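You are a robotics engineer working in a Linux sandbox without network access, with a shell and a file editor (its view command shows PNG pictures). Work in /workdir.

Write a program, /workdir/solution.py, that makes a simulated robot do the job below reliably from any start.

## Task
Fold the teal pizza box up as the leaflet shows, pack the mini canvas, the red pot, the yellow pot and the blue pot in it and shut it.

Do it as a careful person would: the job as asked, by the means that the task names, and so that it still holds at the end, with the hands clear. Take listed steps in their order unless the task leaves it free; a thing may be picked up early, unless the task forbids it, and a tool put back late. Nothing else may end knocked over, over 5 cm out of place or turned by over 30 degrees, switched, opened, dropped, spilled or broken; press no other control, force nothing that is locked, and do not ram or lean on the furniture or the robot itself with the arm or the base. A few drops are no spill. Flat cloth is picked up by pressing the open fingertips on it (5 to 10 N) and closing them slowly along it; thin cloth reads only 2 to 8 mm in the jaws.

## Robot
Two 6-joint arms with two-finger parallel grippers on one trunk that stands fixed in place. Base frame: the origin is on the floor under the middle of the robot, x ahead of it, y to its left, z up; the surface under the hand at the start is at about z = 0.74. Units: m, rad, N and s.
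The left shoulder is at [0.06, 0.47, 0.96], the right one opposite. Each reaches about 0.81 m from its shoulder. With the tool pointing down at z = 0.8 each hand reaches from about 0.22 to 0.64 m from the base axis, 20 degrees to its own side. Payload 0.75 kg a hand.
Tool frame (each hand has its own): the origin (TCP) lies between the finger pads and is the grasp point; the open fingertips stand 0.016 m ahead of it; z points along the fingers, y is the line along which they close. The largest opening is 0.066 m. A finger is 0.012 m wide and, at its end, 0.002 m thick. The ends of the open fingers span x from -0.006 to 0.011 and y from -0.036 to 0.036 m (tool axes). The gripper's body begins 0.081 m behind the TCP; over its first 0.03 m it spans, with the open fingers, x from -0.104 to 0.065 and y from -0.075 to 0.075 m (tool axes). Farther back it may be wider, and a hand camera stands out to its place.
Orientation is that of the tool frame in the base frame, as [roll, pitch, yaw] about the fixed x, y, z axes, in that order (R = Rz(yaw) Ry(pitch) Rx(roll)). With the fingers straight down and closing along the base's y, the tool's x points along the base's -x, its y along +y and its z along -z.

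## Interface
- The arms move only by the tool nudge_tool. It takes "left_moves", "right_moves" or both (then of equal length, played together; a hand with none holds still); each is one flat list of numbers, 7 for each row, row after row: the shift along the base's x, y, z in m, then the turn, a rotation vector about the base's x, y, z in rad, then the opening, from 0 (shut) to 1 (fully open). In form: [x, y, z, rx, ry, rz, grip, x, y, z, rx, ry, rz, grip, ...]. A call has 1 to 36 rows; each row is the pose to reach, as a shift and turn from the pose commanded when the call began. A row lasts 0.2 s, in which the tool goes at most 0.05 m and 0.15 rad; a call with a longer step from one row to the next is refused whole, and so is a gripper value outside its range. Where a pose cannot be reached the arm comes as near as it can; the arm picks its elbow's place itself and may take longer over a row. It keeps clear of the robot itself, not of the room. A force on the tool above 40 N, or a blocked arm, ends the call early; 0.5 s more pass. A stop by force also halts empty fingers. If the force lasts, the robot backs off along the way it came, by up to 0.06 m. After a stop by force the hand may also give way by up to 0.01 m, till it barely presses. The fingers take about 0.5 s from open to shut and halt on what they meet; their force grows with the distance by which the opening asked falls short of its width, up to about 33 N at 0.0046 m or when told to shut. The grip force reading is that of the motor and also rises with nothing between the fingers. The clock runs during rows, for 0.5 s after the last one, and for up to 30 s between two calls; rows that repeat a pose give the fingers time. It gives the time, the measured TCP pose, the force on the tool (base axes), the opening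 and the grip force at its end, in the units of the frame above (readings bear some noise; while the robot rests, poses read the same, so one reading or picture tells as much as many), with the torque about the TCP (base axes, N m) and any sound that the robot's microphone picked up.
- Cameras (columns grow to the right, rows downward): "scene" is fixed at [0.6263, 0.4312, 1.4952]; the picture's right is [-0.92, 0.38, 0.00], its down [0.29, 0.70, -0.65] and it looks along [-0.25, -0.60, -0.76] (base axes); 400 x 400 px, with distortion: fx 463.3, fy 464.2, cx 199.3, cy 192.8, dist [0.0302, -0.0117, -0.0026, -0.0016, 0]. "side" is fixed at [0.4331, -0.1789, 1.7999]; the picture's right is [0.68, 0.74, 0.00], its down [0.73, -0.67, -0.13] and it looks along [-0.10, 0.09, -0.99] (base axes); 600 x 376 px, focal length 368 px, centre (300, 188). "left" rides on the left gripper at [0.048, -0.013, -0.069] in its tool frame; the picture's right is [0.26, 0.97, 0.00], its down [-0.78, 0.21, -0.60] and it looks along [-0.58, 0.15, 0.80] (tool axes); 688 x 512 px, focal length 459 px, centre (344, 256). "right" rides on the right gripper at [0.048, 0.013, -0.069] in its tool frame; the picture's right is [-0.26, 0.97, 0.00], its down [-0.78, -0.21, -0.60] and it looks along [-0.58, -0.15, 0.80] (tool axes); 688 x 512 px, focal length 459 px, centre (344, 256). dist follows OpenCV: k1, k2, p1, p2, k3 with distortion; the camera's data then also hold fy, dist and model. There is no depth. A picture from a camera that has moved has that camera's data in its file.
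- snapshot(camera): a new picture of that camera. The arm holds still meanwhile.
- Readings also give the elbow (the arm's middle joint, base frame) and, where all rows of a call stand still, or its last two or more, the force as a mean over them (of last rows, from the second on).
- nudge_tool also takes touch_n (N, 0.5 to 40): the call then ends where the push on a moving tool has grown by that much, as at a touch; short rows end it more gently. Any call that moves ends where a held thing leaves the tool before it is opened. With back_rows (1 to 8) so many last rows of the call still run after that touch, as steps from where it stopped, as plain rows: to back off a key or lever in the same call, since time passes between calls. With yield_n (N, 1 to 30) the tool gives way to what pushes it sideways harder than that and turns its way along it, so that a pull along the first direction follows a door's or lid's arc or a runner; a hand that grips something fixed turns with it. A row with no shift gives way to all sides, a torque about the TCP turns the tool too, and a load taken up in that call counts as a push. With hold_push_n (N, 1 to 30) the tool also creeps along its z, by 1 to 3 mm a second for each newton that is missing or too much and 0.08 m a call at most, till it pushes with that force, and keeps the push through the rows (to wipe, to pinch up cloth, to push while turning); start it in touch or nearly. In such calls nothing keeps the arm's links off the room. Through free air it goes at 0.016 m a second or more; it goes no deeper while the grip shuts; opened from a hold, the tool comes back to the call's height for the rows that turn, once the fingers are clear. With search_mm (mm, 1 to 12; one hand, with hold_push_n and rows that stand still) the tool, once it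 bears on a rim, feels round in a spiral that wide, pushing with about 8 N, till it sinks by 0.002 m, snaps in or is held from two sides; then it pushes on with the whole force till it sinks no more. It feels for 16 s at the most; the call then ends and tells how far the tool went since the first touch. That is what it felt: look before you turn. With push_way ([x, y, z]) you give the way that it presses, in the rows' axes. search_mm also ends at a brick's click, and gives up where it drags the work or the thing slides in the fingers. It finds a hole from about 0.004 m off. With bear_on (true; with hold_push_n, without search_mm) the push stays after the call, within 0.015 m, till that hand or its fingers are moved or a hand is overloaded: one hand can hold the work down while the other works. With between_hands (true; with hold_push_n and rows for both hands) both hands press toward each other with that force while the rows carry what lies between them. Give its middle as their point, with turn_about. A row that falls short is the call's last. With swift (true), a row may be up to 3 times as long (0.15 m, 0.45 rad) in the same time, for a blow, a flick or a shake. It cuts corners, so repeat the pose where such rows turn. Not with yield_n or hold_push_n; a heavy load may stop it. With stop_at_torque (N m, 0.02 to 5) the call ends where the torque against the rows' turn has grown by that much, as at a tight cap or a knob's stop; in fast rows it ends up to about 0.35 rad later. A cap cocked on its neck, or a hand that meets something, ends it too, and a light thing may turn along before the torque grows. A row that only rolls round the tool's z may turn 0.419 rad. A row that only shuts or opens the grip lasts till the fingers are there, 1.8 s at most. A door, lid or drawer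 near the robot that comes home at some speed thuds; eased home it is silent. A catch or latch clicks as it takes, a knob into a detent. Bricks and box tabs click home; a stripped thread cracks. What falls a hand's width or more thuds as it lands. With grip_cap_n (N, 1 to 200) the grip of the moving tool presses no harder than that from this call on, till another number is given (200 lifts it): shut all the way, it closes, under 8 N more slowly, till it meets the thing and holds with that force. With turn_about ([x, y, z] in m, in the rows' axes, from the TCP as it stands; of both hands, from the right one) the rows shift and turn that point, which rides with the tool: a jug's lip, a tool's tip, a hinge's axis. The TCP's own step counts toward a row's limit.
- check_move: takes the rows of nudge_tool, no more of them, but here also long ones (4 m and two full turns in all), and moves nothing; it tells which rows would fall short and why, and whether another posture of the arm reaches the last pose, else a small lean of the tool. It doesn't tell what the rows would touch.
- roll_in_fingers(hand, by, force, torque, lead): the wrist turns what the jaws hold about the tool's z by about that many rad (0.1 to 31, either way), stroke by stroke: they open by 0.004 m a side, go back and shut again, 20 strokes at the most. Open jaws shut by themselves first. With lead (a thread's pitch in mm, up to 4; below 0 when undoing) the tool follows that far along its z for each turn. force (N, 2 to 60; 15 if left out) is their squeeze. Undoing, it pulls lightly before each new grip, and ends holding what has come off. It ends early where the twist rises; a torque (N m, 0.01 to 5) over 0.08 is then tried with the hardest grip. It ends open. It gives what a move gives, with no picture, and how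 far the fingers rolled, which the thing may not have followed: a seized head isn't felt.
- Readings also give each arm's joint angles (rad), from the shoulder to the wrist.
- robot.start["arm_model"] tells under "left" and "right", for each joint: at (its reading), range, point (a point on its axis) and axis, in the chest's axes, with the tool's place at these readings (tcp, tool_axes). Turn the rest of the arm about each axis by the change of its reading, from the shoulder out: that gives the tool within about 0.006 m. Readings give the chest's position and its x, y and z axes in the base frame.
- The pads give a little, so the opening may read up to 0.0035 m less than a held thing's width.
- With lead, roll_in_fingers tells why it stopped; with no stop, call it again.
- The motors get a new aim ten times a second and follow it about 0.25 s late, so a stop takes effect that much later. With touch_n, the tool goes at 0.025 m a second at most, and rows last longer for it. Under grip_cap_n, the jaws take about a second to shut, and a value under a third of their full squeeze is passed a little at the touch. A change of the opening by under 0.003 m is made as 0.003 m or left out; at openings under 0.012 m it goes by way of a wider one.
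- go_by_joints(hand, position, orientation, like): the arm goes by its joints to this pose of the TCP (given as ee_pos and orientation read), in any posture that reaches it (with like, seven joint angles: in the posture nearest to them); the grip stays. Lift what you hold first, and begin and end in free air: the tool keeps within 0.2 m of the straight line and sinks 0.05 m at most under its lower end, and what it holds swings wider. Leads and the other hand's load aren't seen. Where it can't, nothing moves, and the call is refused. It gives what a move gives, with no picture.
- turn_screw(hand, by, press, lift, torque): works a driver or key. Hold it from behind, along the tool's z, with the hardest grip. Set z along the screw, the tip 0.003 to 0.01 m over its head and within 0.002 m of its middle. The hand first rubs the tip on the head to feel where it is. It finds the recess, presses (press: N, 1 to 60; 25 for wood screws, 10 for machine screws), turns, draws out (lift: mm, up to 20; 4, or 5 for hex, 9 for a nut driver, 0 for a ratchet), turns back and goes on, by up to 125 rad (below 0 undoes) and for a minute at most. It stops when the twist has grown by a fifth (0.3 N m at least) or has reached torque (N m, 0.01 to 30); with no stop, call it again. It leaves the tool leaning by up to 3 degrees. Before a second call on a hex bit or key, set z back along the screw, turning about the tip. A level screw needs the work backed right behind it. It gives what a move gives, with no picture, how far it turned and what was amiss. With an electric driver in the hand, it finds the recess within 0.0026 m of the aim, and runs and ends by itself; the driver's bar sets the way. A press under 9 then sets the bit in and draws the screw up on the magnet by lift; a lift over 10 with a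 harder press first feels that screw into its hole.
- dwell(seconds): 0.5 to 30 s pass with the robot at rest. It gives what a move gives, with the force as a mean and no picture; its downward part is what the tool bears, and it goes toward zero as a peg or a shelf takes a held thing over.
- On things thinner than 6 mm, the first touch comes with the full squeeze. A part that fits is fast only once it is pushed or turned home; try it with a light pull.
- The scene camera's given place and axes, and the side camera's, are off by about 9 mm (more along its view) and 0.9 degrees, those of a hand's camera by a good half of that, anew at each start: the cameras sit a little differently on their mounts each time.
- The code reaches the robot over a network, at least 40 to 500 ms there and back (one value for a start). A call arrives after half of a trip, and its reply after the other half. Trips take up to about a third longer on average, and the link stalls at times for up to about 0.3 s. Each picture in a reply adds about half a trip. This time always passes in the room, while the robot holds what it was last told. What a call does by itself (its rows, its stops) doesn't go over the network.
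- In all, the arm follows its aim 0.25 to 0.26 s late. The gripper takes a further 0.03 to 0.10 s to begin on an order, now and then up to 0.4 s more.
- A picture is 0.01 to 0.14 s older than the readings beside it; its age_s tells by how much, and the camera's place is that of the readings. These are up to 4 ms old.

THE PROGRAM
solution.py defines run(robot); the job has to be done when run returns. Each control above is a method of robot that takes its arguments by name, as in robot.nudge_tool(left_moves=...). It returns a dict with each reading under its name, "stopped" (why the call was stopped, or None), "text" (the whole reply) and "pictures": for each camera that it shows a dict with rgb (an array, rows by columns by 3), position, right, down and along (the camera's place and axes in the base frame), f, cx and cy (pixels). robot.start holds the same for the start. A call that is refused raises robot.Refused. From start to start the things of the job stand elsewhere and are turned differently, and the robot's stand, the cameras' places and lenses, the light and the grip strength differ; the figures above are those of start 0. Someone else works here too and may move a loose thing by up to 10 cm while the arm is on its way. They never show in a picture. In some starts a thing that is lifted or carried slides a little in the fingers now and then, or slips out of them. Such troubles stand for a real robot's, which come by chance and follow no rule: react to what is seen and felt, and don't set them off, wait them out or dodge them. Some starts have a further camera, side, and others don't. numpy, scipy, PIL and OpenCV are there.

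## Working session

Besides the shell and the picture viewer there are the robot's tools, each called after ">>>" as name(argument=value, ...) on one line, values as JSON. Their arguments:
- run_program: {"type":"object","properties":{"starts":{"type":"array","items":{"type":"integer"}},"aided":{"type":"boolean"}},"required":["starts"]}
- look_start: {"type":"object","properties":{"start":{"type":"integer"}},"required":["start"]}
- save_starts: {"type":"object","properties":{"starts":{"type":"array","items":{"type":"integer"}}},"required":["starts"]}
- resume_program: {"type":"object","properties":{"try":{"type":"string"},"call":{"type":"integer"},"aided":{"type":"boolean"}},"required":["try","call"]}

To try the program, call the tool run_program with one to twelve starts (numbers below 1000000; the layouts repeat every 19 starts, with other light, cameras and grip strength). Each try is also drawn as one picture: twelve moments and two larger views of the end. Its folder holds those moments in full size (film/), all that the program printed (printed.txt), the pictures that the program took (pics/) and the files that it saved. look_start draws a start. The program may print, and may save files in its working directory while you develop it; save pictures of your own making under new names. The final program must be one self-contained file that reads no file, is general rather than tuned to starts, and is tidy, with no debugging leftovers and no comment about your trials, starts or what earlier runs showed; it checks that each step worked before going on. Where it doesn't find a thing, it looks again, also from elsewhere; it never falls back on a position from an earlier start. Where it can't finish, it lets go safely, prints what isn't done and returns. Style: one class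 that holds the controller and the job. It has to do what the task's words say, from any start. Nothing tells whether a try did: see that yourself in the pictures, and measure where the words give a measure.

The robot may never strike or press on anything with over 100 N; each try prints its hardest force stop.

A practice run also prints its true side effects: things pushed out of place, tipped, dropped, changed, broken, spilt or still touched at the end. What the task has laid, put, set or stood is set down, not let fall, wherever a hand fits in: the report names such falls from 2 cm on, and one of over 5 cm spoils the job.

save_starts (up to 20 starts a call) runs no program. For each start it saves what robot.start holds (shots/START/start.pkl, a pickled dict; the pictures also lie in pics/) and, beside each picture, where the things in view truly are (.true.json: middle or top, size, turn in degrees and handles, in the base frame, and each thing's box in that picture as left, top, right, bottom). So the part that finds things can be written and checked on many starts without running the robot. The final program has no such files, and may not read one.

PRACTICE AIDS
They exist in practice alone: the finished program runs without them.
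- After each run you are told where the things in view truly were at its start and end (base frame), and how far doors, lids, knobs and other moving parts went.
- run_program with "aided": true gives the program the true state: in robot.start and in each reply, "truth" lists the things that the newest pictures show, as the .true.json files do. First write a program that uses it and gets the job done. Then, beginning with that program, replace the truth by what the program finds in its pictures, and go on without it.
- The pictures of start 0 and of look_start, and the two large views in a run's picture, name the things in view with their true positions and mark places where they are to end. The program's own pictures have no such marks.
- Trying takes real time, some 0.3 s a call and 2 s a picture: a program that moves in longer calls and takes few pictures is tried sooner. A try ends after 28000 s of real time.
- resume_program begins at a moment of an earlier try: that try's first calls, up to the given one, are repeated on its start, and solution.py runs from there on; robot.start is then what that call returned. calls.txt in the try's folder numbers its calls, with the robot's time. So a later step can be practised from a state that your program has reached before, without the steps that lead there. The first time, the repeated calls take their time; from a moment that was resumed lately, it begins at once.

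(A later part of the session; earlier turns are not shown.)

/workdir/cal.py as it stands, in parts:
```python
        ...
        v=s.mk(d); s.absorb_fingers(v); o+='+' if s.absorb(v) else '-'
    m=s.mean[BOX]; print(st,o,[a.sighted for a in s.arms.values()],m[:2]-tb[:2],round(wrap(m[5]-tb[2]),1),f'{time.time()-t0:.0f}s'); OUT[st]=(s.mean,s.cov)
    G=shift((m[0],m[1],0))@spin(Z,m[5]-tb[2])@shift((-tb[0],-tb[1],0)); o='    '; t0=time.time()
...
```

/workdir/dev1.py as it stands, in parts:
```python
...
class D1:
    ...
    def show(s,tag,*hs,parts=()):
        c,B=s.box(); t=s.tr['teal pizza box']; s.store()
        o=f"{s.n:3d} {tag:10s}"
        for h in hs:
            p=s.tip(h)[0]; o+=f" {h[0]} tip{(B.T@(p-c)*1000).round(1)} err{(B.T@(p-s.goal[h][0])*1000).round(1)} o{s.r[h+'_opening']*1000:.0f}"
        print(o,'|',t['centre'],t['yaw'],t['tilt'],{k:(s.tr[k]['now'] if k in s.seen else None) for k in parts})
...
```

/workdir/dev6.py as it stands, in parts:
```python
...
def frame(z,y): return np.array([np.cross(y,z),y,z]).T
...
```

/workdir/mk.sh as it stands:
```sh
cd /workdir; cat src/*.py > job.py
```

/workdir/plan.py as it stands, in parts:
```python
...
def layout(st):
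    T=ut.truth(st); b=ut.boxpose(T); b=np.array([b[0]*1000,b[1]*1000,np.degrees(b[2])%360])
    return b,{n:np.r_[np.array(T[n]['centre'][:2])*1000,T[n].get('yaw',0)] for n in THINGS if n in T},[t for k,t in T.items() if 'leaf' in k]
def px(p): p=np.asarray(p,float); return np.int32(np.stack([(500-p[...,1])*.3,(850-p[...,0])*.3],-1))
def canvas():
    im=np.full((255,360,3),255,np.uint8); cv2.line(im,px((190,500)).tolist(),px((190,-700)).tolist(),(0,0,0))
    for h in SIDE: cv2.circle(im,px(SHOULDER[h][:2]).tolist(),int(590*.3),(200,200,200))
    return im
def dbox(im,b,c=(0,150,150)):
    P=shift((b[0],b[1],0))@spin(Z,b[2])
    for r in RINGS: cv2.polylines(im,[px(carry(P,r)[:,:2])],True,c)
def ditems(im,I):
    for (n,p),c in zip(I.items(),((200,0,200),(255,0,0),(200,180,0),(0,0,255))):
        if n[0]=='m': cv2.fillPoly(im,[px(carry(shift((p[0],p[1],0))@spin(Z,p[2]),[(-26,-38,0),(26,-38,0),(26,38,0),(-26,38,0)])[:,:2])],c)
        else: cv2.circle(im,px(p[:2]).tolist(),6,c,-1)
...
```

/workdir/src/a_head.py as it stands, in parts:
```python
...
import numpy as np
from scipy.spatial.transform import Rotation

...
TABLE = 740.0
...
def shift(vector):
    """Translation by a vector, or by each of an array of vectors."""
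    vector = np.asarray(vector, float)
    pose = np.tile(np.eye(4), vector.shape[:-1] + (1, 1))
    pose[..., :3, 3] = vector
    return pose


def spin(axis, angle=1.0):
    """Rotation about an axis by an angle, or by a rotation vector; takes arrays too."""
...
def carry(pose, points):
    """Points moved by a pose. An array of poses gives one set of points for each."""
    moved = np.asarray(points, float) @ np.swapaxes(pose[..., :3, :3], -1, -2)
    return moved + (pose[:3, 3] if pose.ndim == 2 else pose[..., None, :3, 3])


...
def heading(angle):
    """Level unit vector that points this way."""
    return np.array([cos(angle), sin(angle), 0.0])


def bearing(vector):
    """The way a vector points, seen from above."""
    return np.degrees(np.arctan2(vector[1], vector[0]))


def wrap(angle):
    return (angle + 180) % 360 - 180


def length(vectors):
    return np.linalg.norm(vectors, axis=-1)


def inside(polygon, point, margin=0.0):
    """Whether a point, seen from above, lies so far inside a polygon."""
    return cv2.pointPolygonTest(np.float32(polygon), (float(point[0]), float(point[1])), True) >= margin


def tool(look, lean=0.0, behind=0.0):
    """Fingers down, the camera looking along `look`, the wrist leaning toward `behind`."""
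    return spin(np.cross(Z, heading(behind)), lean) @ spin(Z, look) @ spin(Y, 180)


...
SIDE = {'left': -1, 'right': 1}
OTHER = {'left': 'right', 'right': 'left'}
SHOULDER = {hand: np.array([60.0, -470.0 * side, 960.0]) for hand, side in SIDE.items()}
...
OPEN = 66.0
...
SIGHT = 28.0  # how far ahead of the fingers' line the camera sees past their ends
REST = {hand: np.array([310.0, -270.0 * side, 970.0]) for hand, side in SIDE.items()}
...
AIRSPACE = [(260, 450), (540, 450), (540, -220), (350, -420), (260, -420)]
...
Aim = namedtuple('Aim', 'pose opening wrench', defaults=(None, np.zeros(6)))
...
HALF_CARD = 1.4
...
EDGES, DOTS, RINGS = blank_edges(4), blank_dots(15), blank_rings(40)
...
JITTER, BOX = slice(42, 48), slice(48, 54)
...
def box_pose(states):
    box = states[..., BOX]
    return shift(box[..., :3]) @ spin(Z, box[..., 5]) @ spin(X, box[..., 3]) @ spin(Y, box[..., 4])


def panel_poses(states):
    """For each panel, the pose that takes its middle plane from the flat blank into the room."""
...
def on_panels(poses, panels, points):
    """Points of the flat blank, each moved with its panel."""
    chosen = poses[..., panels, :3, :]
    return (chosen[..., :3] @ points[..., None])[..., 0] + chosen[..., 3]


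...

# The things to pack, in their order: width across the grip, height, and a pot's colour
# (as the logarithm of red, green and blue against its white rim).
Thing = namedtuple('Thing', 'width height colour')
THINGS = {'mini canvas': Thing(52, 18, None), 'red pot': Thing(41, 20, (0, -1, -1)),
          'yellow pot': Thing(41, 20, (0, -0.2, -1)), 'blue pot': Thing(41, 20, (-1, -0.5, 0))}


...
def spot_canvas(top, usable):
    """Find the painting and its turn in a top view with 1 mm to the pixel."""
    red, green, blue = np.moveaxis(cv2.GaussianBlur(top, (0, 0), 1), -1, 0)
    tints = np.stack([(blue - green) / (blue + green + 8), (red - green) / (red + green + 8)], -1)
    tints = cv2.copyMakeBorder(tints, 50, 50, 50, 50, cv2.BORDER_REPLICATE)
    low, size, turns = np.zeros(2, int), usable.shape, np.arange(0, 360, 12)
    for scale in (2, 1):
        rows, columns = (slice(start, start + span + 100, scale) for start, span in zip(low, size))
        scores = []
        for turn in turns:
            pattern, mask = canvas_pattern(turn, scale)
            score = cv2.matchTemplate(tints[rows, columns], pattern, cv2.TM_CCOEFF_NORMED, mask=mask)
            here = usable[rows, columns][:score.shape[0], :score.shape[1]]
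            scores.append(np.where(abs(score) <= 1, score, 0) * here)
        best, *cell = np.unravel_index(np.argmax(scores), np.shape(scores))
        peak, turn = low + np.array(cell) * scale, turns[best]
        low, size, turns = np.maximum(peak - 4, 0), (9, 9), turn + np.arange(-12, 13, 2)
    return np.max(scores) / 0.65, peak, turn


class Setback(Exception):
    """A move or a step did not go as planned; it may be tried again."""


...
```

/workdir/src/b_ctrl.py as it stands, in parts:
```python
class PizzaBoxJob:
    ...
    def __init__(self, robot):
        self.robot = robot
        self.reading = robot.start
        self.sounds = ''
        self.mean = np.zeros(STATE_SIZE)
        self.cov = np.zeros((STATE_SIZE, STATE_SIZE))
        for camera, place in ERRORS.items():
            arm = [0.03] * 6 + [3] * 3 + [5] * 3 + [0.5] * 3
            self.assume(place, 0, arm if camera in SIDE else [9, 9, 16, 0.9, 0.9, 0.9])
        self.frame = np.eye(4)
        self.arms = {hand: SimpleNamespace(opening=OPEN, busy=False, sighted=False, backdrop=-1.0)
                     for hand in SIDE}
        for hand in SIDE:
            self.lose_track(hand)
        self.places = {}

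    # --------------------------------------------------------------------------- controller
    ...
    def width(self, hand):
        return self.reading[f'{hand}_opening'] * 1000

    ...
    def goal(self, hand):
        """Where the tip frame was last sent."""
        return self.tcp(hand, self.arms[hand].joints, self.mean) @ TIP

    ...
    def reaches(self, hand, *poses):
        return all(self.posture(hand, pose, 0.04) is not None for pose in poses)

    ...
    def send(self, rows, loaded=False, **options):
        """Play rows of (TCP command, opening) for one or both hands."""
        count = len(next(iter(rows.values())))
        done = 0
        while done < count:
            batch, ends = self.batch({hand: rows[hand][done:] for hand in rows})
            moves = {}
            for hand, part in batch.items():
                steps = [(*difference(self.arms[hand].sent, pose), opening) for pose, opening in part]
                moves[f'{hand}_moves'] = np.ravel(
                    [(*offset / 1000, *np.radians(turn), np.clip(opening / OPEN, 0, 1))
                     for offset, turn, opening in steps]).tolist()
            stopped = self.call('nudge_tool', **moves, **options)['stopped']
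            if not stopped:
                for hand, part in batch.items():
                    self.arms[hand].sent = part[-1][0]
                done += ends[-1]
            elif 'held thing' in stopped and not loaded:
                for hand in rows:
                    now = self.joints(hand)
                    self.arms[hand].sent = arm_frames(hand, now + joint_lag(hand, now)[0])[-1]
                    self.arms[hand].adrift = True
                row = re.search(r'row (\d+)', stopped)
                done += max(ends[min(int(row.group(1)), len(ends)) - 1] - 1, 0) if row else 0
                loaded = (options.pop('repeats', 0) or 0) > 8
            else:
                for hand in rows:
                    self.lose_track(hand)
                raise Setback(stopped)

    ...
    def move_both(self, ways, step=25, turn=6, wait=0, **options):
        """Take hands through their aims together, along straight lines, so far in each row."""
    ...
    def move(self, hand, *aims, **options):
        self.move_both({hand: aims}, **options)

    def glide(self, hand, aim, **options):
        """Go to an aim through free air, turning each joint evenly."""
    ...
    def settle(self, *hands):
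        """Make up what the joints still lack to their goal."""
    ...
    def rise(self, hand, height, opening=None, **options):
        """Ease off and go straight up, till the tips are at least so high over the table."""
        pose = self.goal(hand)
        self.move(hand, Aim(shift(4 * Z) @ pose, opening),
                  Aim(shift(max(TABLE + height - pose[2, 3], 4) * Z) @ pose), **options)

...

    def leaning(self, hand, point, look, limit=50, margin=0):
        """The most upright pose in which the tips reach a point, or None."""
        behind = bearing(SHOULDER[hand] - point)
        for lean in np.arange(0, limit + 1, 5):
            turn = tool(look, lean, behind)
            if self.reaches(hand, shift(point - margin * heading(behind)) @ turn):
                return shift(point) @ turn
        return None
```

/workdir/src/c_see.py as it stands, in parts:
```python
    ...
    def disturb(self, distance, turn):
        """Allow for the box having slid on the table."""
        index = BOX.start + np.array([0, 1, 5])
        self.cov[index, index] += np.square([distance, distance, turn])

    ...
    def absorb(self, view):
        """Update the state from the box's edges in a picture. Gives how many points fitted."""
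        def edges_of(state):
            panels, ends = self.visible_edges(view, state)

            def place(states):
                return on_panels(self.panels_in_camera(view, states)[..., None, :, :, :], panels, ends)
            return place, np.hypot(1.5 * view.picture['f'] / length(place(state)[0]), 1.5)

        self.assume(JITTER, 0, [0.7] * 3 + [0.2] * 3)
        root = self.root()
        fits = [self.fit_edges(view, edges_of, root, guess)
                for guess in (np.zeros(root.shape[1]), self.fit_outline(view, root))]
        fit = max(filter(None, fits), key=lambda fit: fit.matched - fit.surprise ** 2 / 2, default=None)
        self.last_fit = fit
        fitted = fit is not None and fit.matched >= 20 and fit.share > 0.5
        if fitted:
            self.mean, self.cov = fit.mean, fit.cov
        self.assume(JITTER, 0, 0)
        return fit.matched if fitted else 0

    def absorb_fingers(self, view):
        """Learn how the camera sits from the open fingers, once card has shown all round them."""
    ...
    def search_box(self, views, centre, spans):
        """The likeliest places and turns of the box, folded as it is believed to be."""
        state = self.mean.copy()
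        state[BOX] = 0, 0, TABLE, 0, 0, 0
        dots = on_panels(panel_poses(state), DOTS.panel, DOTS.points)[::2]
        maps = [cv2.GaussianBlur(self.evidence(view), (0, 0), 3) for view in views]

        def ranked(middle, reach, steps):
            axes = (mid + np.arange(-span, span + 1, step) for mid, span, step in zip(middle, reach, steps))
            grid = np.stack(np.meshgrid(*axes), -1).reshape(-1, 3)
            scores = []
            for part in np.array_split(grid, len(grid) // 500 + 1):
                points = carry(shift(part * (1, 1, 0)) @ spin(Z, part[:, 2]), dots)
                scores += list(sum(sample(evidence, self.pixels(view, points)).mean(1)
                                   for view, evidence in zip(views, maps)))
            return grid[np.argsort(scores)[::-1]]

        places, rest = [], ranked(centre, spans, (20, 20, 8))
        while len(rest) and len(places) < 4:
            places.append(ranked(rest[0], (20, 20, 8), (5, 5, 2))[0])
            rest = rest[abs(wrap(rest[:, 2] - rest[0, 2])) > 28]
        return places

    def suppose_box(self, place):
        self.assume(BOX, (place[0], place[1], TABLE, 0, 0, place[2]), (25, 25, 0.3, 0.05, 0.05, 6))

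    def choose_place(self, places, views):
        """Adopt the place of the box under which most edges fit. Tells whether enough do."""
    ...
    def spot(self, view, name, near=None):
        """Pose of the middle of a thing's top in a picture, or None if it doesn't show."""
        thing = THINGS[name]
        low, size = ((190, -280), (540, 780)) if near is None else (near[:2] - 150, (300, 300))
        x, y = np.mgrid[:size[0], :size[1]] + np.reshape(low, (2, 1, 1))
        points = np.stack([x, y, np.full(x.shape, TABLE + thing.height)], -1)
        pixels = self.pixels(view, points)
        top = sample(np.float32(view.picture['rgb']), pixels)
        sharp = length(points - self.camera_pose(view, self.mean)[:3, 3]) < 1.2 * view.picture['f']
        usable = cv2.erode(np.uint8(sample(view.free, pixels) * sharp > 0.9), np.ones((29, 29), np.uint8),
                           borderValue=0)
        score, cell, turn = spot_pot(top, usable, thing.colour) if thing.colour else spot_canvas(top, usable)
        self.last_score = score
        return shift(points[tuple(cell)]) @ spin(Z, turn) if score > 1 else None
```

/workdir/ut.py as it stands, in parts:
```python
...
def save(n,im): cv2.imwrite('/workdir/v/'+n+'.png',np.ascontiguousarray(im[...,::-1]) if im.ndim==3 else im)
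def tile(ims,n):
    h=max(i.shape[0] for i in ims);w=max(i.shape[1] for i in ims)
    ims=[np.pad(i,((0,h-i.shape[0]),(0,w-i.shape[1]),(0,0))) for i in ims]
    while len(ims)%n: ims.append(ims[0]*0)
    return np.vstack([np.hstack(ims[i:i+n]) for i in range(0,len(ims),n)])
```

View /workdir/v/a.png

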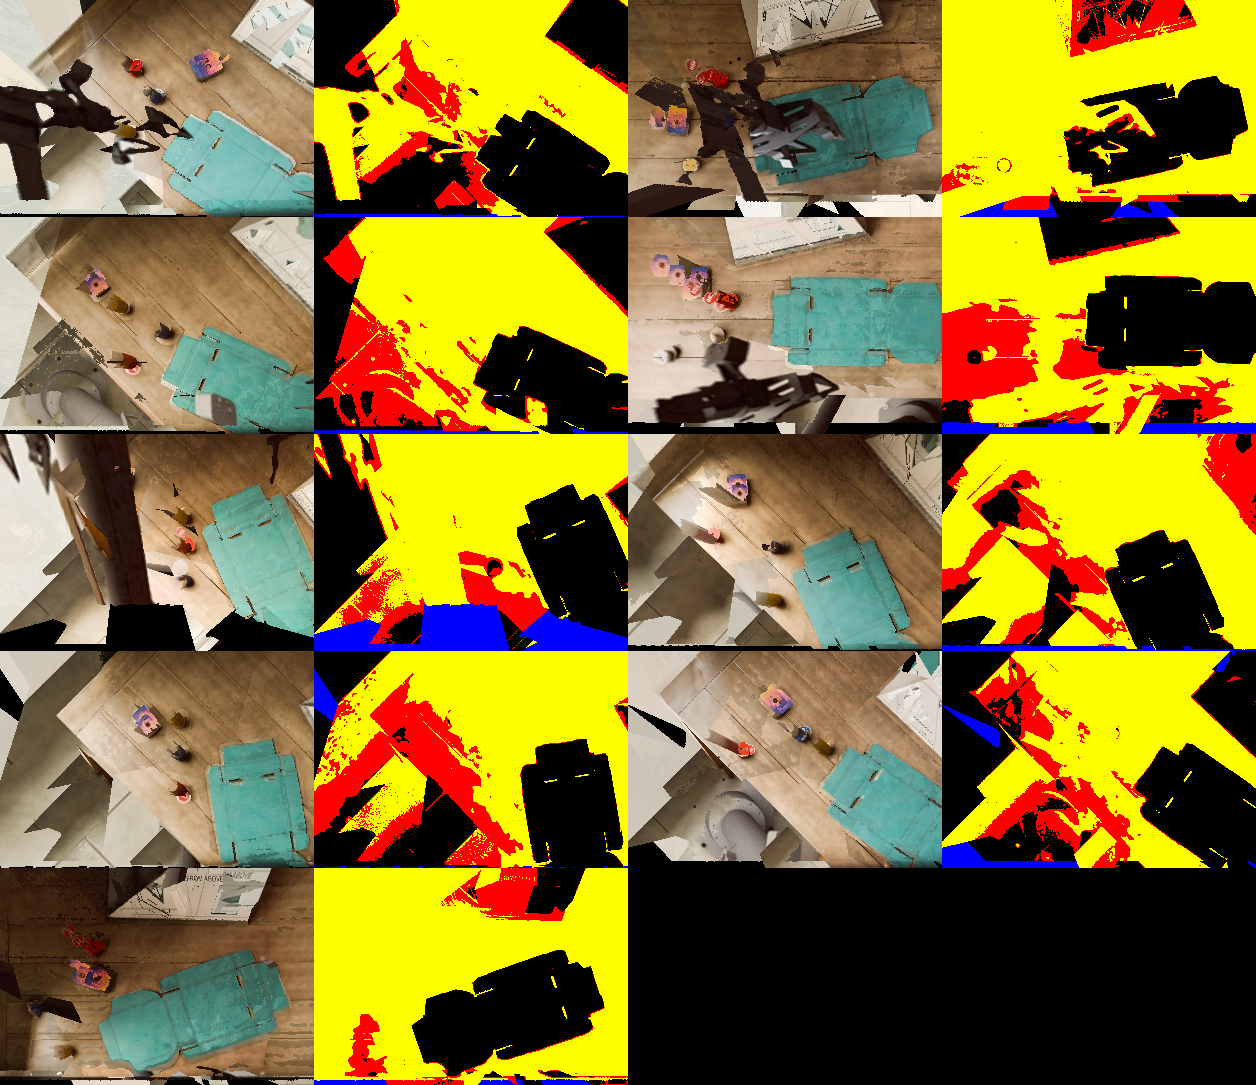

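```bash
cd /workdir; python3 - <<'E'
import re
p='src/a_head.py'; s=open(p).read()
s=s.replace("from scipy.spatial.transform import Rotation","from scipy.spatial.distance import cdist\nfrom scipy.spatial.transform import Rotation")
s=s.replace('''def tool(look,''','''def laid(place):
    """Pose on the table from x, y and a turn; takes an array of places too."""
    place = np.asarray(place, float)
    return shift(place * (1, 1, 0) + TABLE * Z) @ spin(Z, place[..., 2])


def gap(points, others):
    """Least distance between two sets of points, seen from above."""
    return cdist(np.atleast_2d(points)[:, :2], others[:, :2]).min()


def tool(look,''')
s=s.replace('''# The things to pack, in their order: width across the grip, height, and a pot's colour
# (as the logarithm of red, green and blue against its white rim).
Thing = namedtuple('Thing', 'width height colour')
THINGS = {'mini canvas': Thing(52, 18, None), 'red pot': Thing(41, 20, (0, -1, -1)),
          'yellow pot': Thing(41, 20, (0, -0.2, -1)), 'blue pot': Thing(41, 20, (-1, -0.5, 0))}
''','''# The things to pack, in their order: width across the grip, height, points that cover it,
# and a pot's colour (as the logarithm of red, green and blue against its white rim).
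Thing = namedtuple('Thing', 'width height points colour')
POT = np.array([radius * heading(angle) for radius in (8, 20.5) for angle in range(0, 360, 30)])
CANVAS = np.mgrid[-26:26:6j, -38:38:8j, 0:1].reshape(3, -1).T
THINGS = {'mini canvas': Thing(52, 18, CANVAS, None), 'red pot': Thing(41, 20, POT, (0, -1, -1)),
          'yellow pot': Thing(41, 20, POT, (0, -0.2, -1)), 'blue pot': Thing(41, 20, POT, (-1, -0.5, 0))}
''')
s=s.replace("return np.max(scores) / 0.65, peak, turn","return np.max(scores) / 0.72, peak, turn")
s=s.replace('''class Setback(''','''# ------------------------------------------------------------------------------- the workplace

# Places of the box (x, y, turn) at which both arms can do each part of the job.
FOR_SIDES, FOR_FRONT, FOR_LID, FOR_PACKING = (400, -70, 168), (370, -30, 180), (390, -10, 165), (410, 20, 165)
# The part of the room that is table however the robot stands to it.
SURELY_TABLE = [(285, -430), (285, -12), (595, 250), (680, 165), (680, -120), (400, -430)]
# Points on the small panels, where a fingertip can steer the flat blank.
HANDLES = np.array([(side * x, y, 0.0) for side in (-1, 1) for x, y in (
    (60, -175), (112, -118), (112, -60), (112, 0), (112, 60), (112, 118), (45, 117), (103, 240), (40, 336))])


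class Setback(''')
open(p,'w').write(s)

p='src/b_ctrl.py'; s=open(p).read()
s=s.replace("        done = 0\n        while done < count:","        done = restarts = 0\n        while done < count:")
s=s.replace("elif 'held thing' in stopped and not loaded:","elif 'held thing' in stopped and not loaded and restarts < 8:")
s=s.replace("                loaded = (options.pop('repeats', 0) or 0) > 8\n","                restarts += 1\n")
s=s.replace('"""Play rows of (TCP command, opening) for one or both hands."""','"""Play rows of (TCP command, opening). Only a loaded hand minds a slip from its grip."""')
s=s.replace("        self.places = {}\n","        self.places, self.first_places = {}, []\n")
s=s[:s.index("    def leaning(")]+'''    def leaning(self, hand, points, look, limit=40):
        """The most upright turn of the tool with which the tips reach all these points, or None."""
        behind = bearing(SHOULDER[hand] - np.mean(points, 0))
        for lean in range(0, limit + 1, 5):
            turn = tool(look, lean, behind)
            if self.reaches(hand, *(shift(points) @ turn)):
                return turn
        return None

'''
open(p,'w').write(s)

p='src/c_see.py'; s=open(p).read()
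s=s.replace('"""Pose of the middle of a thing\'s top in a picture, or None if it doesn\'t show."""','"""How well a thing shows in a picture (from 1 up it does), and the pose of its top."""')
s=s.replace("""        self.last_score = score
        return shift(points[tuple(cell)]) @ spin(Z, turn) if score > 1 else None""","""        return score, shift(points[tuple(cell)]) @ spin(Z, turn)""")
s=s.replace("(near[:2] - 150, (300, 300))","(near[:2] - 130, (260, 260))")
s=s.replace("carry(shift(part * (1, 1, 0)) @ spin(Z, part[:, 2]), dots)","carry(laid(part), dots)").replace("state[BOX] = 0, 0, TABLE, 0, 0, 0","state[BOX] = 0")
s=s.replace("        self.last_fit = fit\n","")
open(p,'w').write(s)
E
cat > src/d_look.py <<'E'
    # --------------------------------------------------------------------------- looking

    def park(self, hand):
        """Take a hand up and aside, where it is out of the other's way."""
        if length(self.goal(hand)[:3, 3] - REST[hand]) > 20:
            self.rise(hand, 130)
            self.glide(hand, Aim(shift(REST[hand]) @ tool(20 * SIDE[hand])))

    def make_room(self, hand, point):
        """Park the other hand if it is idle and near a point that this hand is to go to."""
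        other = OTHER[hand]
        if not self.arms[other].busy and length(self.goal(other)[:2, 3] - point[:2]) < 300:
            self.park(other)

    def peer(self, hand, target, look, height, lean=0, roll=0):
        """Take a picture of a point over the open fingers, from as near this pose as is safe."""
        target = np.asarray(target, float)
        point = target + height * (Z - heading(look) * np.tan(np.radians(SIGHT + lean)))
        for _ in range(30):
            pose = shift(point) @ spin(heading(look), roll) @ tool(look, lean, look + 180)
            if inside(AIRSPACE, point) and self.reaches(hand, pose):
                break
            point = point + 0.05 * (REST[hand] - point) * (1, 1, 0)
            sight = target - point
            if length(sight[:2]) > 30:
                look = bearing(sight)
            lean = np.clip(np.degrees(np.arctan2(length(sight[:2]), height)) - SIGHT, -20, 30)
        self.make_room(hand, point)
        self.glide(hand, Aim(pose, OPEN))
        self.move(hand, Aim(pose))
        return self.view(hand)

    def in_room(self, x, y, z=0):
        """A point of the box frame."""
        return carry(box_pose(self.mean), (x, y, z))

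    def box_place(self):
        return self.mean[BOX][[0, 1, 5]]

    def box_points(self):
        return on_panels(panel_poses(self.mean), DOTS.panel, DOTS.points)

    def blank_middle(self):
        """Middle of the part of the blank that doesn't lie under the robot's beam."""
        points = self.box_points()
        return points[points[:, 0] > min(230, points[:, 0].max() - 50)].mean(0)

    def find_blank(self):
        """Find the blank in the fixed camera's picture and make sure of it from close by."""
        for hand in SIDE:
            self.park(hand)
        views = [self.view(camera, self.robot.start) for camera in SIDE] + [self.view('scene')]
        for hand, looks in (('right', (40, -20)), ('left', (-50, -10)), ('right', (-70, 100))):
            places = self.search_box(views, (400, -100, 0), (200, 240, 176))
            self.suppose_box(places[0])
            near = [self.peer(hand, self.blank_middle(), look, 190) for look in looks]
            for view in near:
                self.absorb_fingers(view)
            views += near
            if self.choose_place(self.search_box(views, (400, -100, 0), (200, 240, 176)), near):
                return
        raise Setback('the blank is not to be seen')

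    def track_box(self, *views):
        """Update the state from these pictures; search round about if the box has moved far."""
        if all([self.absorb(view) for view in views]):
            return
        for hand in SIDE:
            if not self.arms[hand].busy:
                self.park(hand)
        views = [self.view('scene')]
        for hand, look in (('right', 30), ('left', -50)):
            if not self.arms[hand].busy:
                views.append(self.peer(hand, self.in_room(0, 0), look, 220))
        if not self.choose_place(self.search_box(views, self.box_place(), (120, 120, 48)), views):
            raise Setback('the box is not to be seen')

    def calibrate(self, hand):
        """Look at the flat blank in many postures, to learn the errors of an arm and its camera."""
        side = SIDE[hand]
        for x, y, look, height, lean, roll in (
                (0, 0, 50, 190, 0, 0), (0, 0, 60, 100, 0, 0), (60, 0, 0, 130, -15, 15),
                (-60, 0, 90, 130, 15, -15), (0, 0, 130, 150, 0, 0), (0, 50, -30, 150, 0, 0),
                (0, 0, -90, 120, -10, 0), (0, 0, 50, 60, 25, 0)):
            target = self.in_room(x, (y + 30) * side + 20)
            view = self.peer(hand, target, look * side, height, lean, roll)
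            self.absorb_fingers(view)
            self.absorb(view)

    def survey(self, name):
        """Search the table for a thing, making sure of the likeliest find from close by."""
        for hand in SIDE:
            self.park(hand)
        views = [self.view('scene')]
        for hand, x, y, look in (('left', 520, 130, -20), ('left', 500, 290, 0), ('left', 330, 270, -60),
                                 ('right', 540, -70, 10), ('left', 400, 80, -70), ('left', 380, 370, 30),
                                 ('left', 640, 170, 0), ('left', 270, 330, -130), ('right', 350, -200, -30)):
            views.append(self.peer(hand, (x, y, TABLE), look, 210))
            self.sightings += [(*self.spot(view, other), other) for view in views for other in THINGS]
            views.clear()
            if self.follow_sightings(name, 1.1):
                return
        if not self.follow_sightings(name, 0.8):
            raise Setback(f'the {name} is not to be seen')

    def follow_sightings(self, name, least):
        """Check the places where a thing seemed to show. Tells whether it was at one."""
        for score, pose, seen in sorted(self.sightings, key=lambda sighting: -sighting[0]):
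            if seen == name and score > least and self.confirm(name, pose[:3, 3]):
                return True
            self.sightings = [other for other in self.sightings if other[2] != name or other[0] <= least
                              or length(other[1][:3, 3] - pose[:3, 3]) > 20 or seen != name]
        return False

    def confirm(self, name, point, hand=None):
        """Look for a thing from close by and note its pose. Tells whether it is near that point."""
        for turn in (0, -50, -100):
            eye = hand or min(SIDE, key=lambda side: length(SHOULDER[side] - point))
            look = np.clip(bearing(point - SHOULDER[eye]), -90, 20) + turn
            score, pose = self.spot(self.peer(eye, point, look, 100), name, point)
            if score > 1 and length(pose[:3, 3] - point) < 25:
                self.places[name] = pose
                return True
            if score > 1:
                point = pose[:3, 3]
            elif turn:
                break
        return False

    def locate(self, name, hand=None):
        """Find out where a thing lies now."""
        last = self.places.pop(name, None)
        if last is not None and self.confirm(name, last[:3, 3], hand):
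            return
        if last is not None:
            self.sightings.clear()
        if not self.follow_sightings(name, 1.1):
            self.survey(name)

E
cat > src/e_things.py <<'E'
    # --------------------------------------------------------------------------- the things

    def obstacles(self, name):
        """Points of the box and of the other things."""
        return np.vstack([self.box_points()] + [carry(pose, THINGS[other].points)
                                                for other, pose in self.places.items() if other != name])

    def grasp(self, hand, name, lean, pose=None):
        """A pose of the tips that takes a thing with this lean and touches nothing else, or None."""
        thing, pose = THINGS[name], self.places[name] if pose is None else pose
        middle = pose[:3, 3] - (thing.height - 10) * Z
        outward = bearing(middle - SHOULDER[hand])
        if thing.colour:
            looks = outward + np.array([0, -30, 30, -60, 60, -90, 90])
        else:
            looks = [outward + wrap(2 * (bearing(pose[:3, 1]) - outward)) / 2]
        others = self.obstacles(name)
        for look in looks:
            tips = shift(middle) @ tool(look, lean, look + 180) @ shift(5 * Z)
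            fingers = carry(tips, np.outer((-1, 1), Y) * (thing.width / 2 + 11))
            if self.reaches(hand, tips, tips @ shift(-30 * Z)) and gap(fingers, others) > 10:
                return tips
        return None

    def delivery(self, name, grasp, point, look):
        """The turn about the upright and the shift that set a held thing on a point of a surface."""
        foot = self.places[name][:3, 3] * (1, 1, 0) + TABLE * Z
        return shift(point) @ spin(Z, look - bearing(grasp[:3, 0])) @ shift(-foot)

    def transfer(self, hand, name, grasp, motion, height):
        """Take a thing, carry it so high over the table, set it down and let it go."""
        thing, end = THINGS[name], motion @ grasp
        self.make_room(hand, end[:3, 3])
        self.glide(hand, Aim(grasp @ shift(-60 * Z), min(thing.width + 18, OPEN)))
        self.move(hand, Aim(grasp @ shift(-24 * Z)))
        self.settle(hand)
        self.move(hand, Aim(grasp), step=8)
        self.move(hand, Aim(grasp, 0), wait=3, grip_cap_n=16)
        if abs(self.width(hand) - thing.width) > 5:
            raise Setback(f'the {name} is not in the jaws')
        self.move(hand, Aim(shift(32 * Z) @ grasp), Aim(shift(height * Z) @ end), loaded=True)
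        self.settle(hand)
        self.move(hand, Aim(shift(8 * Z) @ end), Aim(shift(-Z) @ end, wrench=-2 * np.eye(6)[2]),
                  step=10, loaded=True)
        if abs(self.width(hand) - thing.width) > 5:
            raise Setback(f'the {name} has slipped out')
        self.places[name] = motion @ self.places[name]
        self.move(hand, Aim(end, thing.width + 8), wait=1)
        self.move(hand, Aim(end @ shift(-30 * Z)), Aim(shift(70 * Z) @ end @ shift(-30 * Z)))

    def bare(self, point):
        """Whether a point is on the table and clear of the leaflet, going by where things stood."""
        beyond = any(bearing(first) >= bearing(point) and length(first[:2]) <= length(point[:2])
                     for first in self.first_places)
        return ((beyond or inside(SURELY_TABLE, point)) and point[0] + point[1] < 850
                and bearing(point) > min(map(bearing, self.first_places)) - 2)

    def plan_aside(self, name, keep_out):
        """The easiest way to move a thing out of an area, to where the left hand can pack it."""
        thing, start = THINGS[name], self.places[name][:3, 3]
        size, others = length(thing.points).max(), self.obstacles(name)
        spots = [np.array([x, y, TABLE]) for x in range(300, 670, 15) for y in range(-200, 400, 15)]
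        spots = [spot for spot in spots if gap(spot, keep_out) > size + 28
                 and gap(spot, others) > size + 24 and self.bare(spot)]
        spots.sort(key=lambda spot: length(spot - start) + 4 * max(length(spot - SHOULDER['left']) - 670, 0))
        options = []
        for hand in SIDE:
            for lean in range(0, 41, 5):
                grasp = self.grasp(hand, name, lean)
                for rank, spot in enumerate(spots if grasp is not None else []):
                    motion = self.delivery(name, grasp, spot, bearing(spot - SHOULDER[hand]))
                    if self.reaches(hand, motion @ grasp, shift(32 * Z) @ motion @ grasp):
                        options.append((rank + lean / 3, hand, grasp, motion))
                        break
        return min(options, key=lambda option: option[0], default=(None,) * 4)[1:]

    def draw_nearer(self, name):
        """Slide a thing under a fingertip to where a hand can take it upright."""
        thing, pose = THINGS[name], self.places[name]
        others, options = self.obstacles(name), []
        for hand in SIDE:
            turn = self.leaning(hand, pose[None, :3, 3], bearing(pose[:3, 3] - SHOULDER[hand]))
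            for way in bearing(SHOULDER[hand] - pose[:3, 3]) + np.arange(-45, 46, 15):
                for distance in range(30, 170, 10) if turn is not None else ():
                    slide = distance * heading(way)
                    if self.grasp(hand, name, 15, shift(slide) @ pose) is not None:
                        swept = carry(shift(np.linspace(0.2 * slide, slide, 8)) @ pose, thing.points)
                        room = min(gap(swept.reshape(-1, 3), others), 25)
                        options.append((distance - 8 * room, hand, turn, slide * 1.15))
                        break
        if not options:
            raise Setback(f'no hand can take the {name}')
        _, hand, turn, slide = min(options, key=lambda option: option[0])
        self.drag({hand: (np.linspace(pose[:3, 3], pose[:3, 3] + slide, 2), turn)}, 6)
        self.places[name] = shift(slide / 1.15) @ pose

    def set_aside(self, name, keep_out):
        for _ in range(3):
            self.locate(name, self.plan_aside(name, keep_out)[0])
            hand, grasp, motion = self.plan_aside(name, keep_out)
            if hand:
                return self.transfer(hand, name, grasp, motion, 32)
            self.draw_nearer(name)
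        raise Setback(f'there is no way to move the {name} aside')

    def find_things(self):
        for name in THINGS:
            if name not in self.places:
                self.locate(name)
        self.first_places = [pose[:3, 3] for pose in self.places.values()]

    def clear_workplace(self):
        """Move aside what lies where the box is to be slid and folded."""
        route = [self.toward(FOR_SIDES, part) for part in np.linspace(0, 1, 14)] + [FOR_FRONT]
        keep_out = carry(laid(route), EDGES.points[EDGES.cut][::3]).reshape(-1, 3)
        keep_out = np.vstack([keep_out, carry(laid(route[::2]), DOTS.points[::2]).reshape(-1, 3)])
        for name in sorted(THINGS, key=lambda name: name not in self.places or name != 'mini canvas'):
            if name not in self.places:
                self.locate(name)
            if gap(carry(self.places[name], THINGS[name].points), keep_out) > 18:
                continue
            self.set_aside(name, keep_out)

    # --------------------------------------------------------------------------- sliding the blank

    def drag(self, strokes, push):
        """Press shut fingertips on something and draw it along their paths."""
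        def aim(hand, point, force=np.zeros(3)):
            return Aim(shift(point) @ strokes[hand][1], 0, np.r_[force, 0, 0, 0])

        for hand, (path, _) in strokes.items():
            if len(strokes) == 1:
                self.make_room(hand, path.mean(0))
            self.rise(hand, 70)
        for hand in sorted(strokes, key=lambda hand: length(self.goal(hand)[:3, 3] - REST[hand]), reverse=True):
            self.glide(hand, aim(hand, strokes[hand][0][0] + 50 * Z))
        self.move_both({hand: [aim(hand, path[0] + 8 * Z), aim(hand, path[0] + Z, -push * Z)]
                        for hand, (path, _) in strokes.items()}, step=12, grip_cap_n=10)
        self.move_both({hand: [aim(hand, end + Z, push * (0.5 * (end - start) / length(end - start) - Z))
                               for start, end in zip(path, path[1:])]
                        for hand, (path, _) in strokes.items()}, step=10)
        self.move_both({hand: [aim(hand, path[-1] + Z, -push * Z), aim(hand, path[-1] + 5 * Z),
                               aim(hand, path[-1] + 70 * Z)] for hand, (path, _) in strokes.items()})

    def toward(self, place, part):
        """The place of the blank so far on its way to another, the lid swinging past the robot."""
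        now = self.box_place()
        return now + part * np.r_[place[:2] - now[:2], wrap(place[2] - now[2] - 90) + 90]

    def plan_stroke(self, place):
        """Paths for fingertips that bring the blank nearer to a place, and where it will then be."""
        turn = abs(self.toward(place, 1)[2] - self.box_place()[2])
        for part in np.array([1, 0.6, 0.3]) * min(1, 45 / (turn + 1e-6)):
            route = [self.toward(place, part * k) for k in np.linspace(0, 1.08, 5)]
            paths = np.swapaxes(carry(laid(route), HANDLES + 2 * HALF_CARD * Z), 0, 1)
            paths = [path for path in paths if all(inside(PRESSABLE, point) for point in path)]
            strokes = {hand: [(path, self.leaning(hand, path, 20 * SIDE[hand])) for path in paths] for hand in SIDE}
            pairs = [{'left': left, 'right': right} for left in strokes['left'] for right in strokes['right']
                     if left[1] is not None and right[1] is not None
                     and (left[0] - right[0])[:, 1].min() > 130 and length(left[0][0] - right[0][0]) > 250]
            if pairs:
                return max(pairs, key=lambda pair: length(pair['left'][0][0] - pair['right'][0][0])
                           - 400 * sum(1 + turn[2, 2] for _, turn in pair.values())), self.toward(place, part)
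        middle = self.blank_middle() + HALF_CARD * Z
        hand = min(SIDE, key=lambda hand: length(SHOULDER[hand] - middle))
        slide = (place - self.box_place()) * (1, 1, 0) + (0.1, 0, 0)
        path = middle + np.outer((0, 1), slide * min(1, 80 / length(slide)))
        turn = self.leaning(hand, path, 20 * SIDE[hand])
        if turn is None:
            raise Setback('no hand reaches the blank')
        return {hand: (path, turn)}, self.box_place() + path[1] - path[0]

    def slide_blank(self):
        """Slide and turn the blank to where its sides can be raised."""
        for _ in range(12):
            lack = self.toward(FOR_SIDES, 1) - self.box_place()
            if length(lack[:2]) < 14 and abs(lack[2]) < 5:
                return
            strokes, place = self.plan_stroke(np.array(FOR_SIDES))
            self.drag(strokes, 8)
            self.disturb(12, 3 + abs(place[2] - self.box_place()[2]) / 6)
            self.mean[BOX.start + np.array([0, 1, 5])] = place
            self.park('left')
            self.track_box(self.peer('right', self.blank_middle(), 30, 190))
        raise Setback('the blank does not slide into place')

E
python3 - <<'E'
p='/workdir/src/a_head.py'; s=open(p).read()
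s=s.replace("# Points on the small panels","# The part of it in which a hand that presses on the blank keeps off the leaflet.\nPRESSABLE = [(285, -420), (285, -12), (500, 165), (570, 165), (570, -230), (390, -420)]\n# Points on the small panels")
open(p,'w').write(s)
p='/workdir/src/b_ctrl.py'; s=open(p).read()
s=s.replace("self.places, self.first_places = {}, []","self.places, self.first_places, self.sightings = {}, [], []")
open(p,'w').write(s)
E
sh mk.sh
cat > t.py <<'E'
from plan import *
ims=[]
class Sim(Off):
    def locate(s,name,hand=None): pass
    def transfer(s,hand,name,grasp,motion,height):
        a=s.places[name]; s.places[name]=motion@a; s.o+=f' {name[:3]}:{hand[0]}{np.degrees(np.arccos(-grasp[2,2])):.0f}'
        cv2.line(s.im,px(a[:2,3]).tolist(),px(s.places[name][:2,3]).tolist(),(0,0,0))
    def drag(s,st,push):
        s.o+=' D'+''.join(f'{h[0]}{np.degrees(np.arccos(-t[2,2])):.0f}' for h,(p,t) in st.items())
        for h,(p,t) in st.items(): cv2.polylines(s.im,[px(p[:,:2])],False,(255,0,0) if h=='left' else (0,160,0),2)
    def park(s,h): pass
    def peer(s,*a): pass
    def track_box(s,*a): pass
for st in range(19):
    b,I,L=layout(st); s=Sim(); s.suppose_box(b); s.im=canvas(); s.o=''; dbox(s.im,b,(170,220,220)); t0=time.time()
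    s.places={n:shift((p[0],p[1],TABLE+THINGS[n].height))@spin(Z,p[2]) for n,p in I.items()}; s.find_things()
    try: s.clear_workplace(); s.slide_blank()
    except Setback as e: s.o+=' '+str(e)
    dbox(s.im,s.box_place()); ditems(s.im,{n:np.r_[p[:2,3],bearing(p[:3,0])] for n,p in s.places.items()})
    print(st,s.o,f'{time.time()-t0:.0f}s'); cv2.putText(s.im,str(st),(5,20),0,.6,(0,0,0)); ims.append(s.im)
ut.save('a',ut.tile(ims,4))
E
python3 t.py
```

```text
0  Dr20 Dr5 Dr0 there is no way to move the mini canvas aside 0s
1  Dl20r0 0s
2  Dl0 Dl0 Dl0 there is no way to move the red pot aside 0s
3  Dl20 Dl10 Dl5 there is no way to move the mini canvas aside 0s
4  Dl20r0 0s
5  Dl20r0 0s
6  Dl30 Dl0 Dl0 there is no way to move the mini canvas aside 0s
7  Dl15 Dl10 Dl5 there is no way to move the red pot aside 1s
8  Dr30 Dl20 Dl0 there is no way to move the mini canvas aside 0s
9  Dl0r0 0s
10  Dl0 Dl0 Dl0 there is no way to move the yellow pot aside 0s
11  Dl15r0 Dl20r0 0s
12  Dl20 Dl5 Dl0 there is no way to move the mini canvas aside 0s
13  Dl35 Dl15 Dl10 there is no way to move the yellow pot aside 1s
14  Dl0r0 Dl0r0 Dl0r0 Dl10r0 0s
15  Dl20r0 0s
16  Dl0 Dl0 Dl0 there is no way to move the red pot aside 0s
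17  Dl0r0 0s
18  Dl0r0 Dl0r0 0s
```

View /workdir/v/a.png

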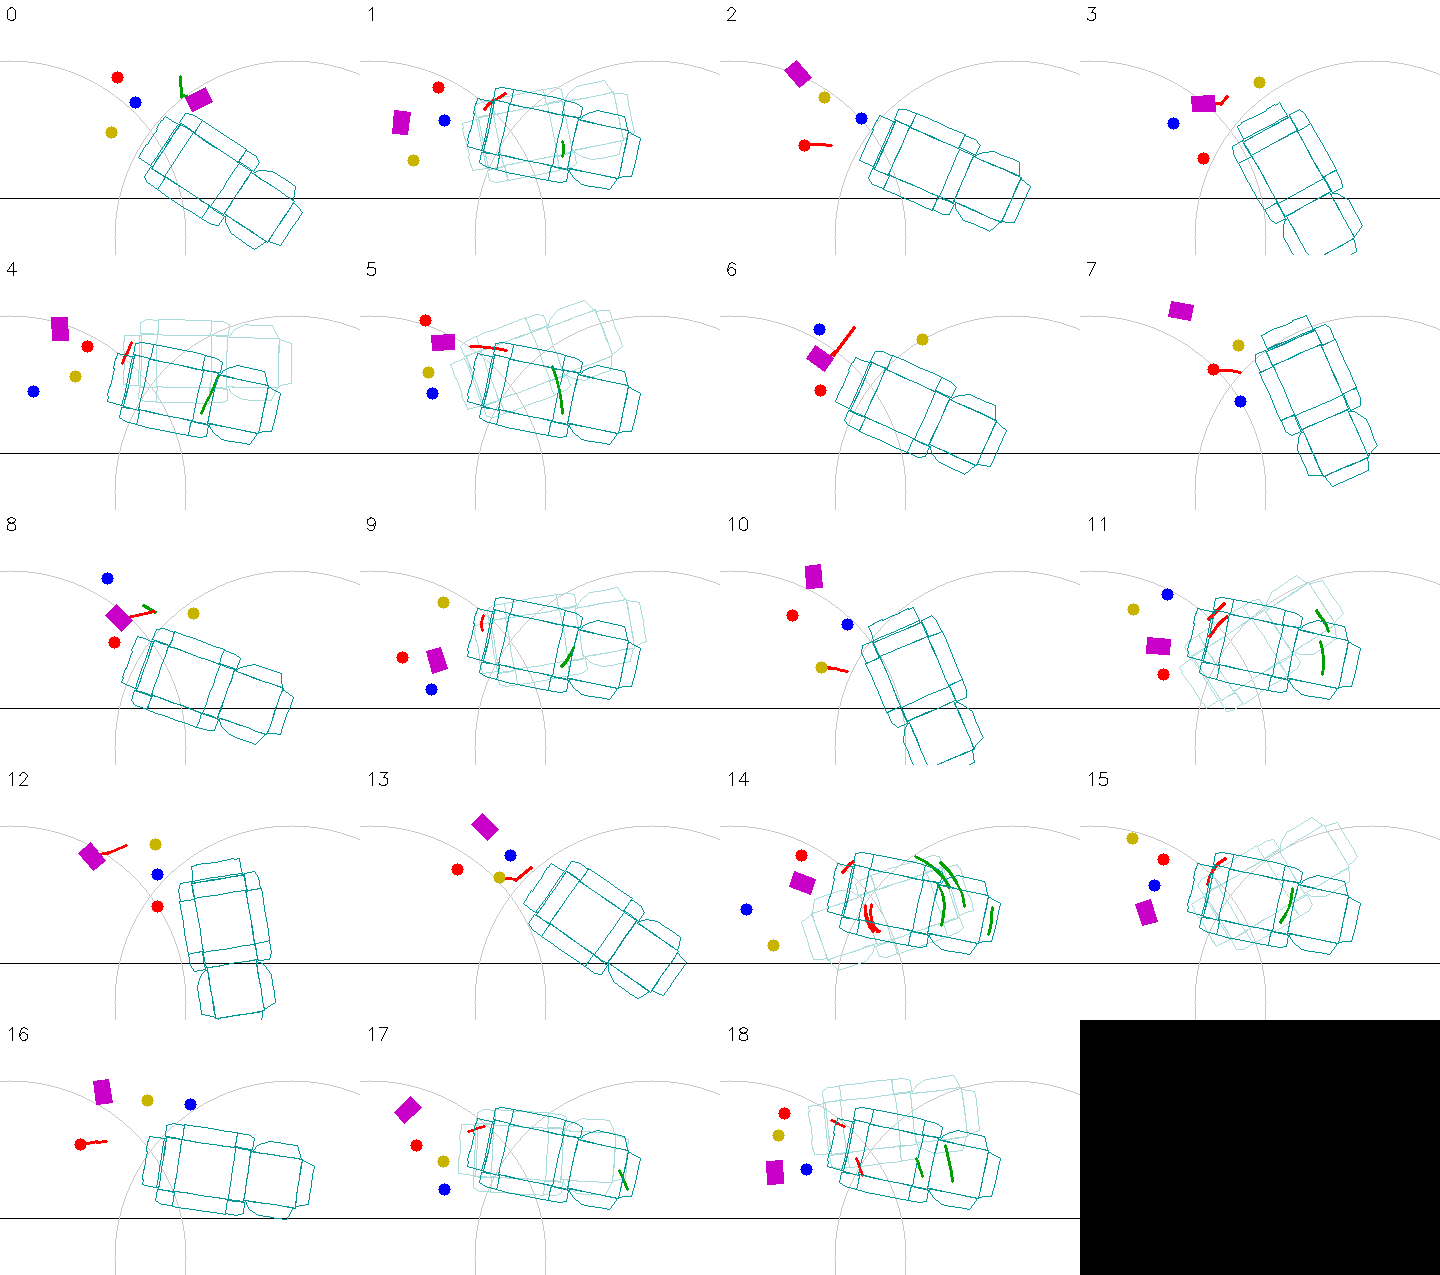

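```bash
cd /workdir; sed -i 's/look - bearing(grasp\[:3, 0\])/look - bearing(-grasp[:3, 0])/' src/e_things.py; sh mk.sh; python3 t.py
```

```text
0  Dr20 min:r30 yel:l0 blu:l10 Dl20r0 0s
1  Dl20r0 0s
2  red:l15 blu:l20 Dl15r0 0s
3  min:l35 red:l0 blu:lnan Dl15r0 Dl20r0 0s
4  Dl20r0 0s
5  Dl20r0 0s
6  Dl30 Dl0 min:l35 red:l0 Dl5r0 0s
7  red:l20 yel:l35 blu:l0 Dl40r0 Dl10r0 0s
8  min:r30 red:l0 yel:r5 Dl0r0 0s
9  Dl0r0 0s
10  yel:l0 blu:l10 Dl15r0 Dl25r0 0s
11  Dl15r0 Dl20r0 0s
12  Dl20 min:l10 red:l0 yel:r40 blu:l25 Dl25r0 Dl30r0 1s
13  yel:l40 blu:l30 Dl15r0 Dl15r0 0s
14  Dl0r0 Dl0r0 Dl0r0 Dl10r0 0s
15  Dl20r0 0s
16  red:l0 yel:l35 Dl10r0 0s
17  Dl0r0 0s
18  Dl0r0 Dl0r0 0s/workdir/t.py:6: RuntimeWarning: invalid value encountered in arccos
  a=s.places[name]; s.places[name]=motion@a; s.o+=f' {name[:3]}:{hand[0]}{np.degrees(np.arccos(-grasp[2,2])):.0f}'
```

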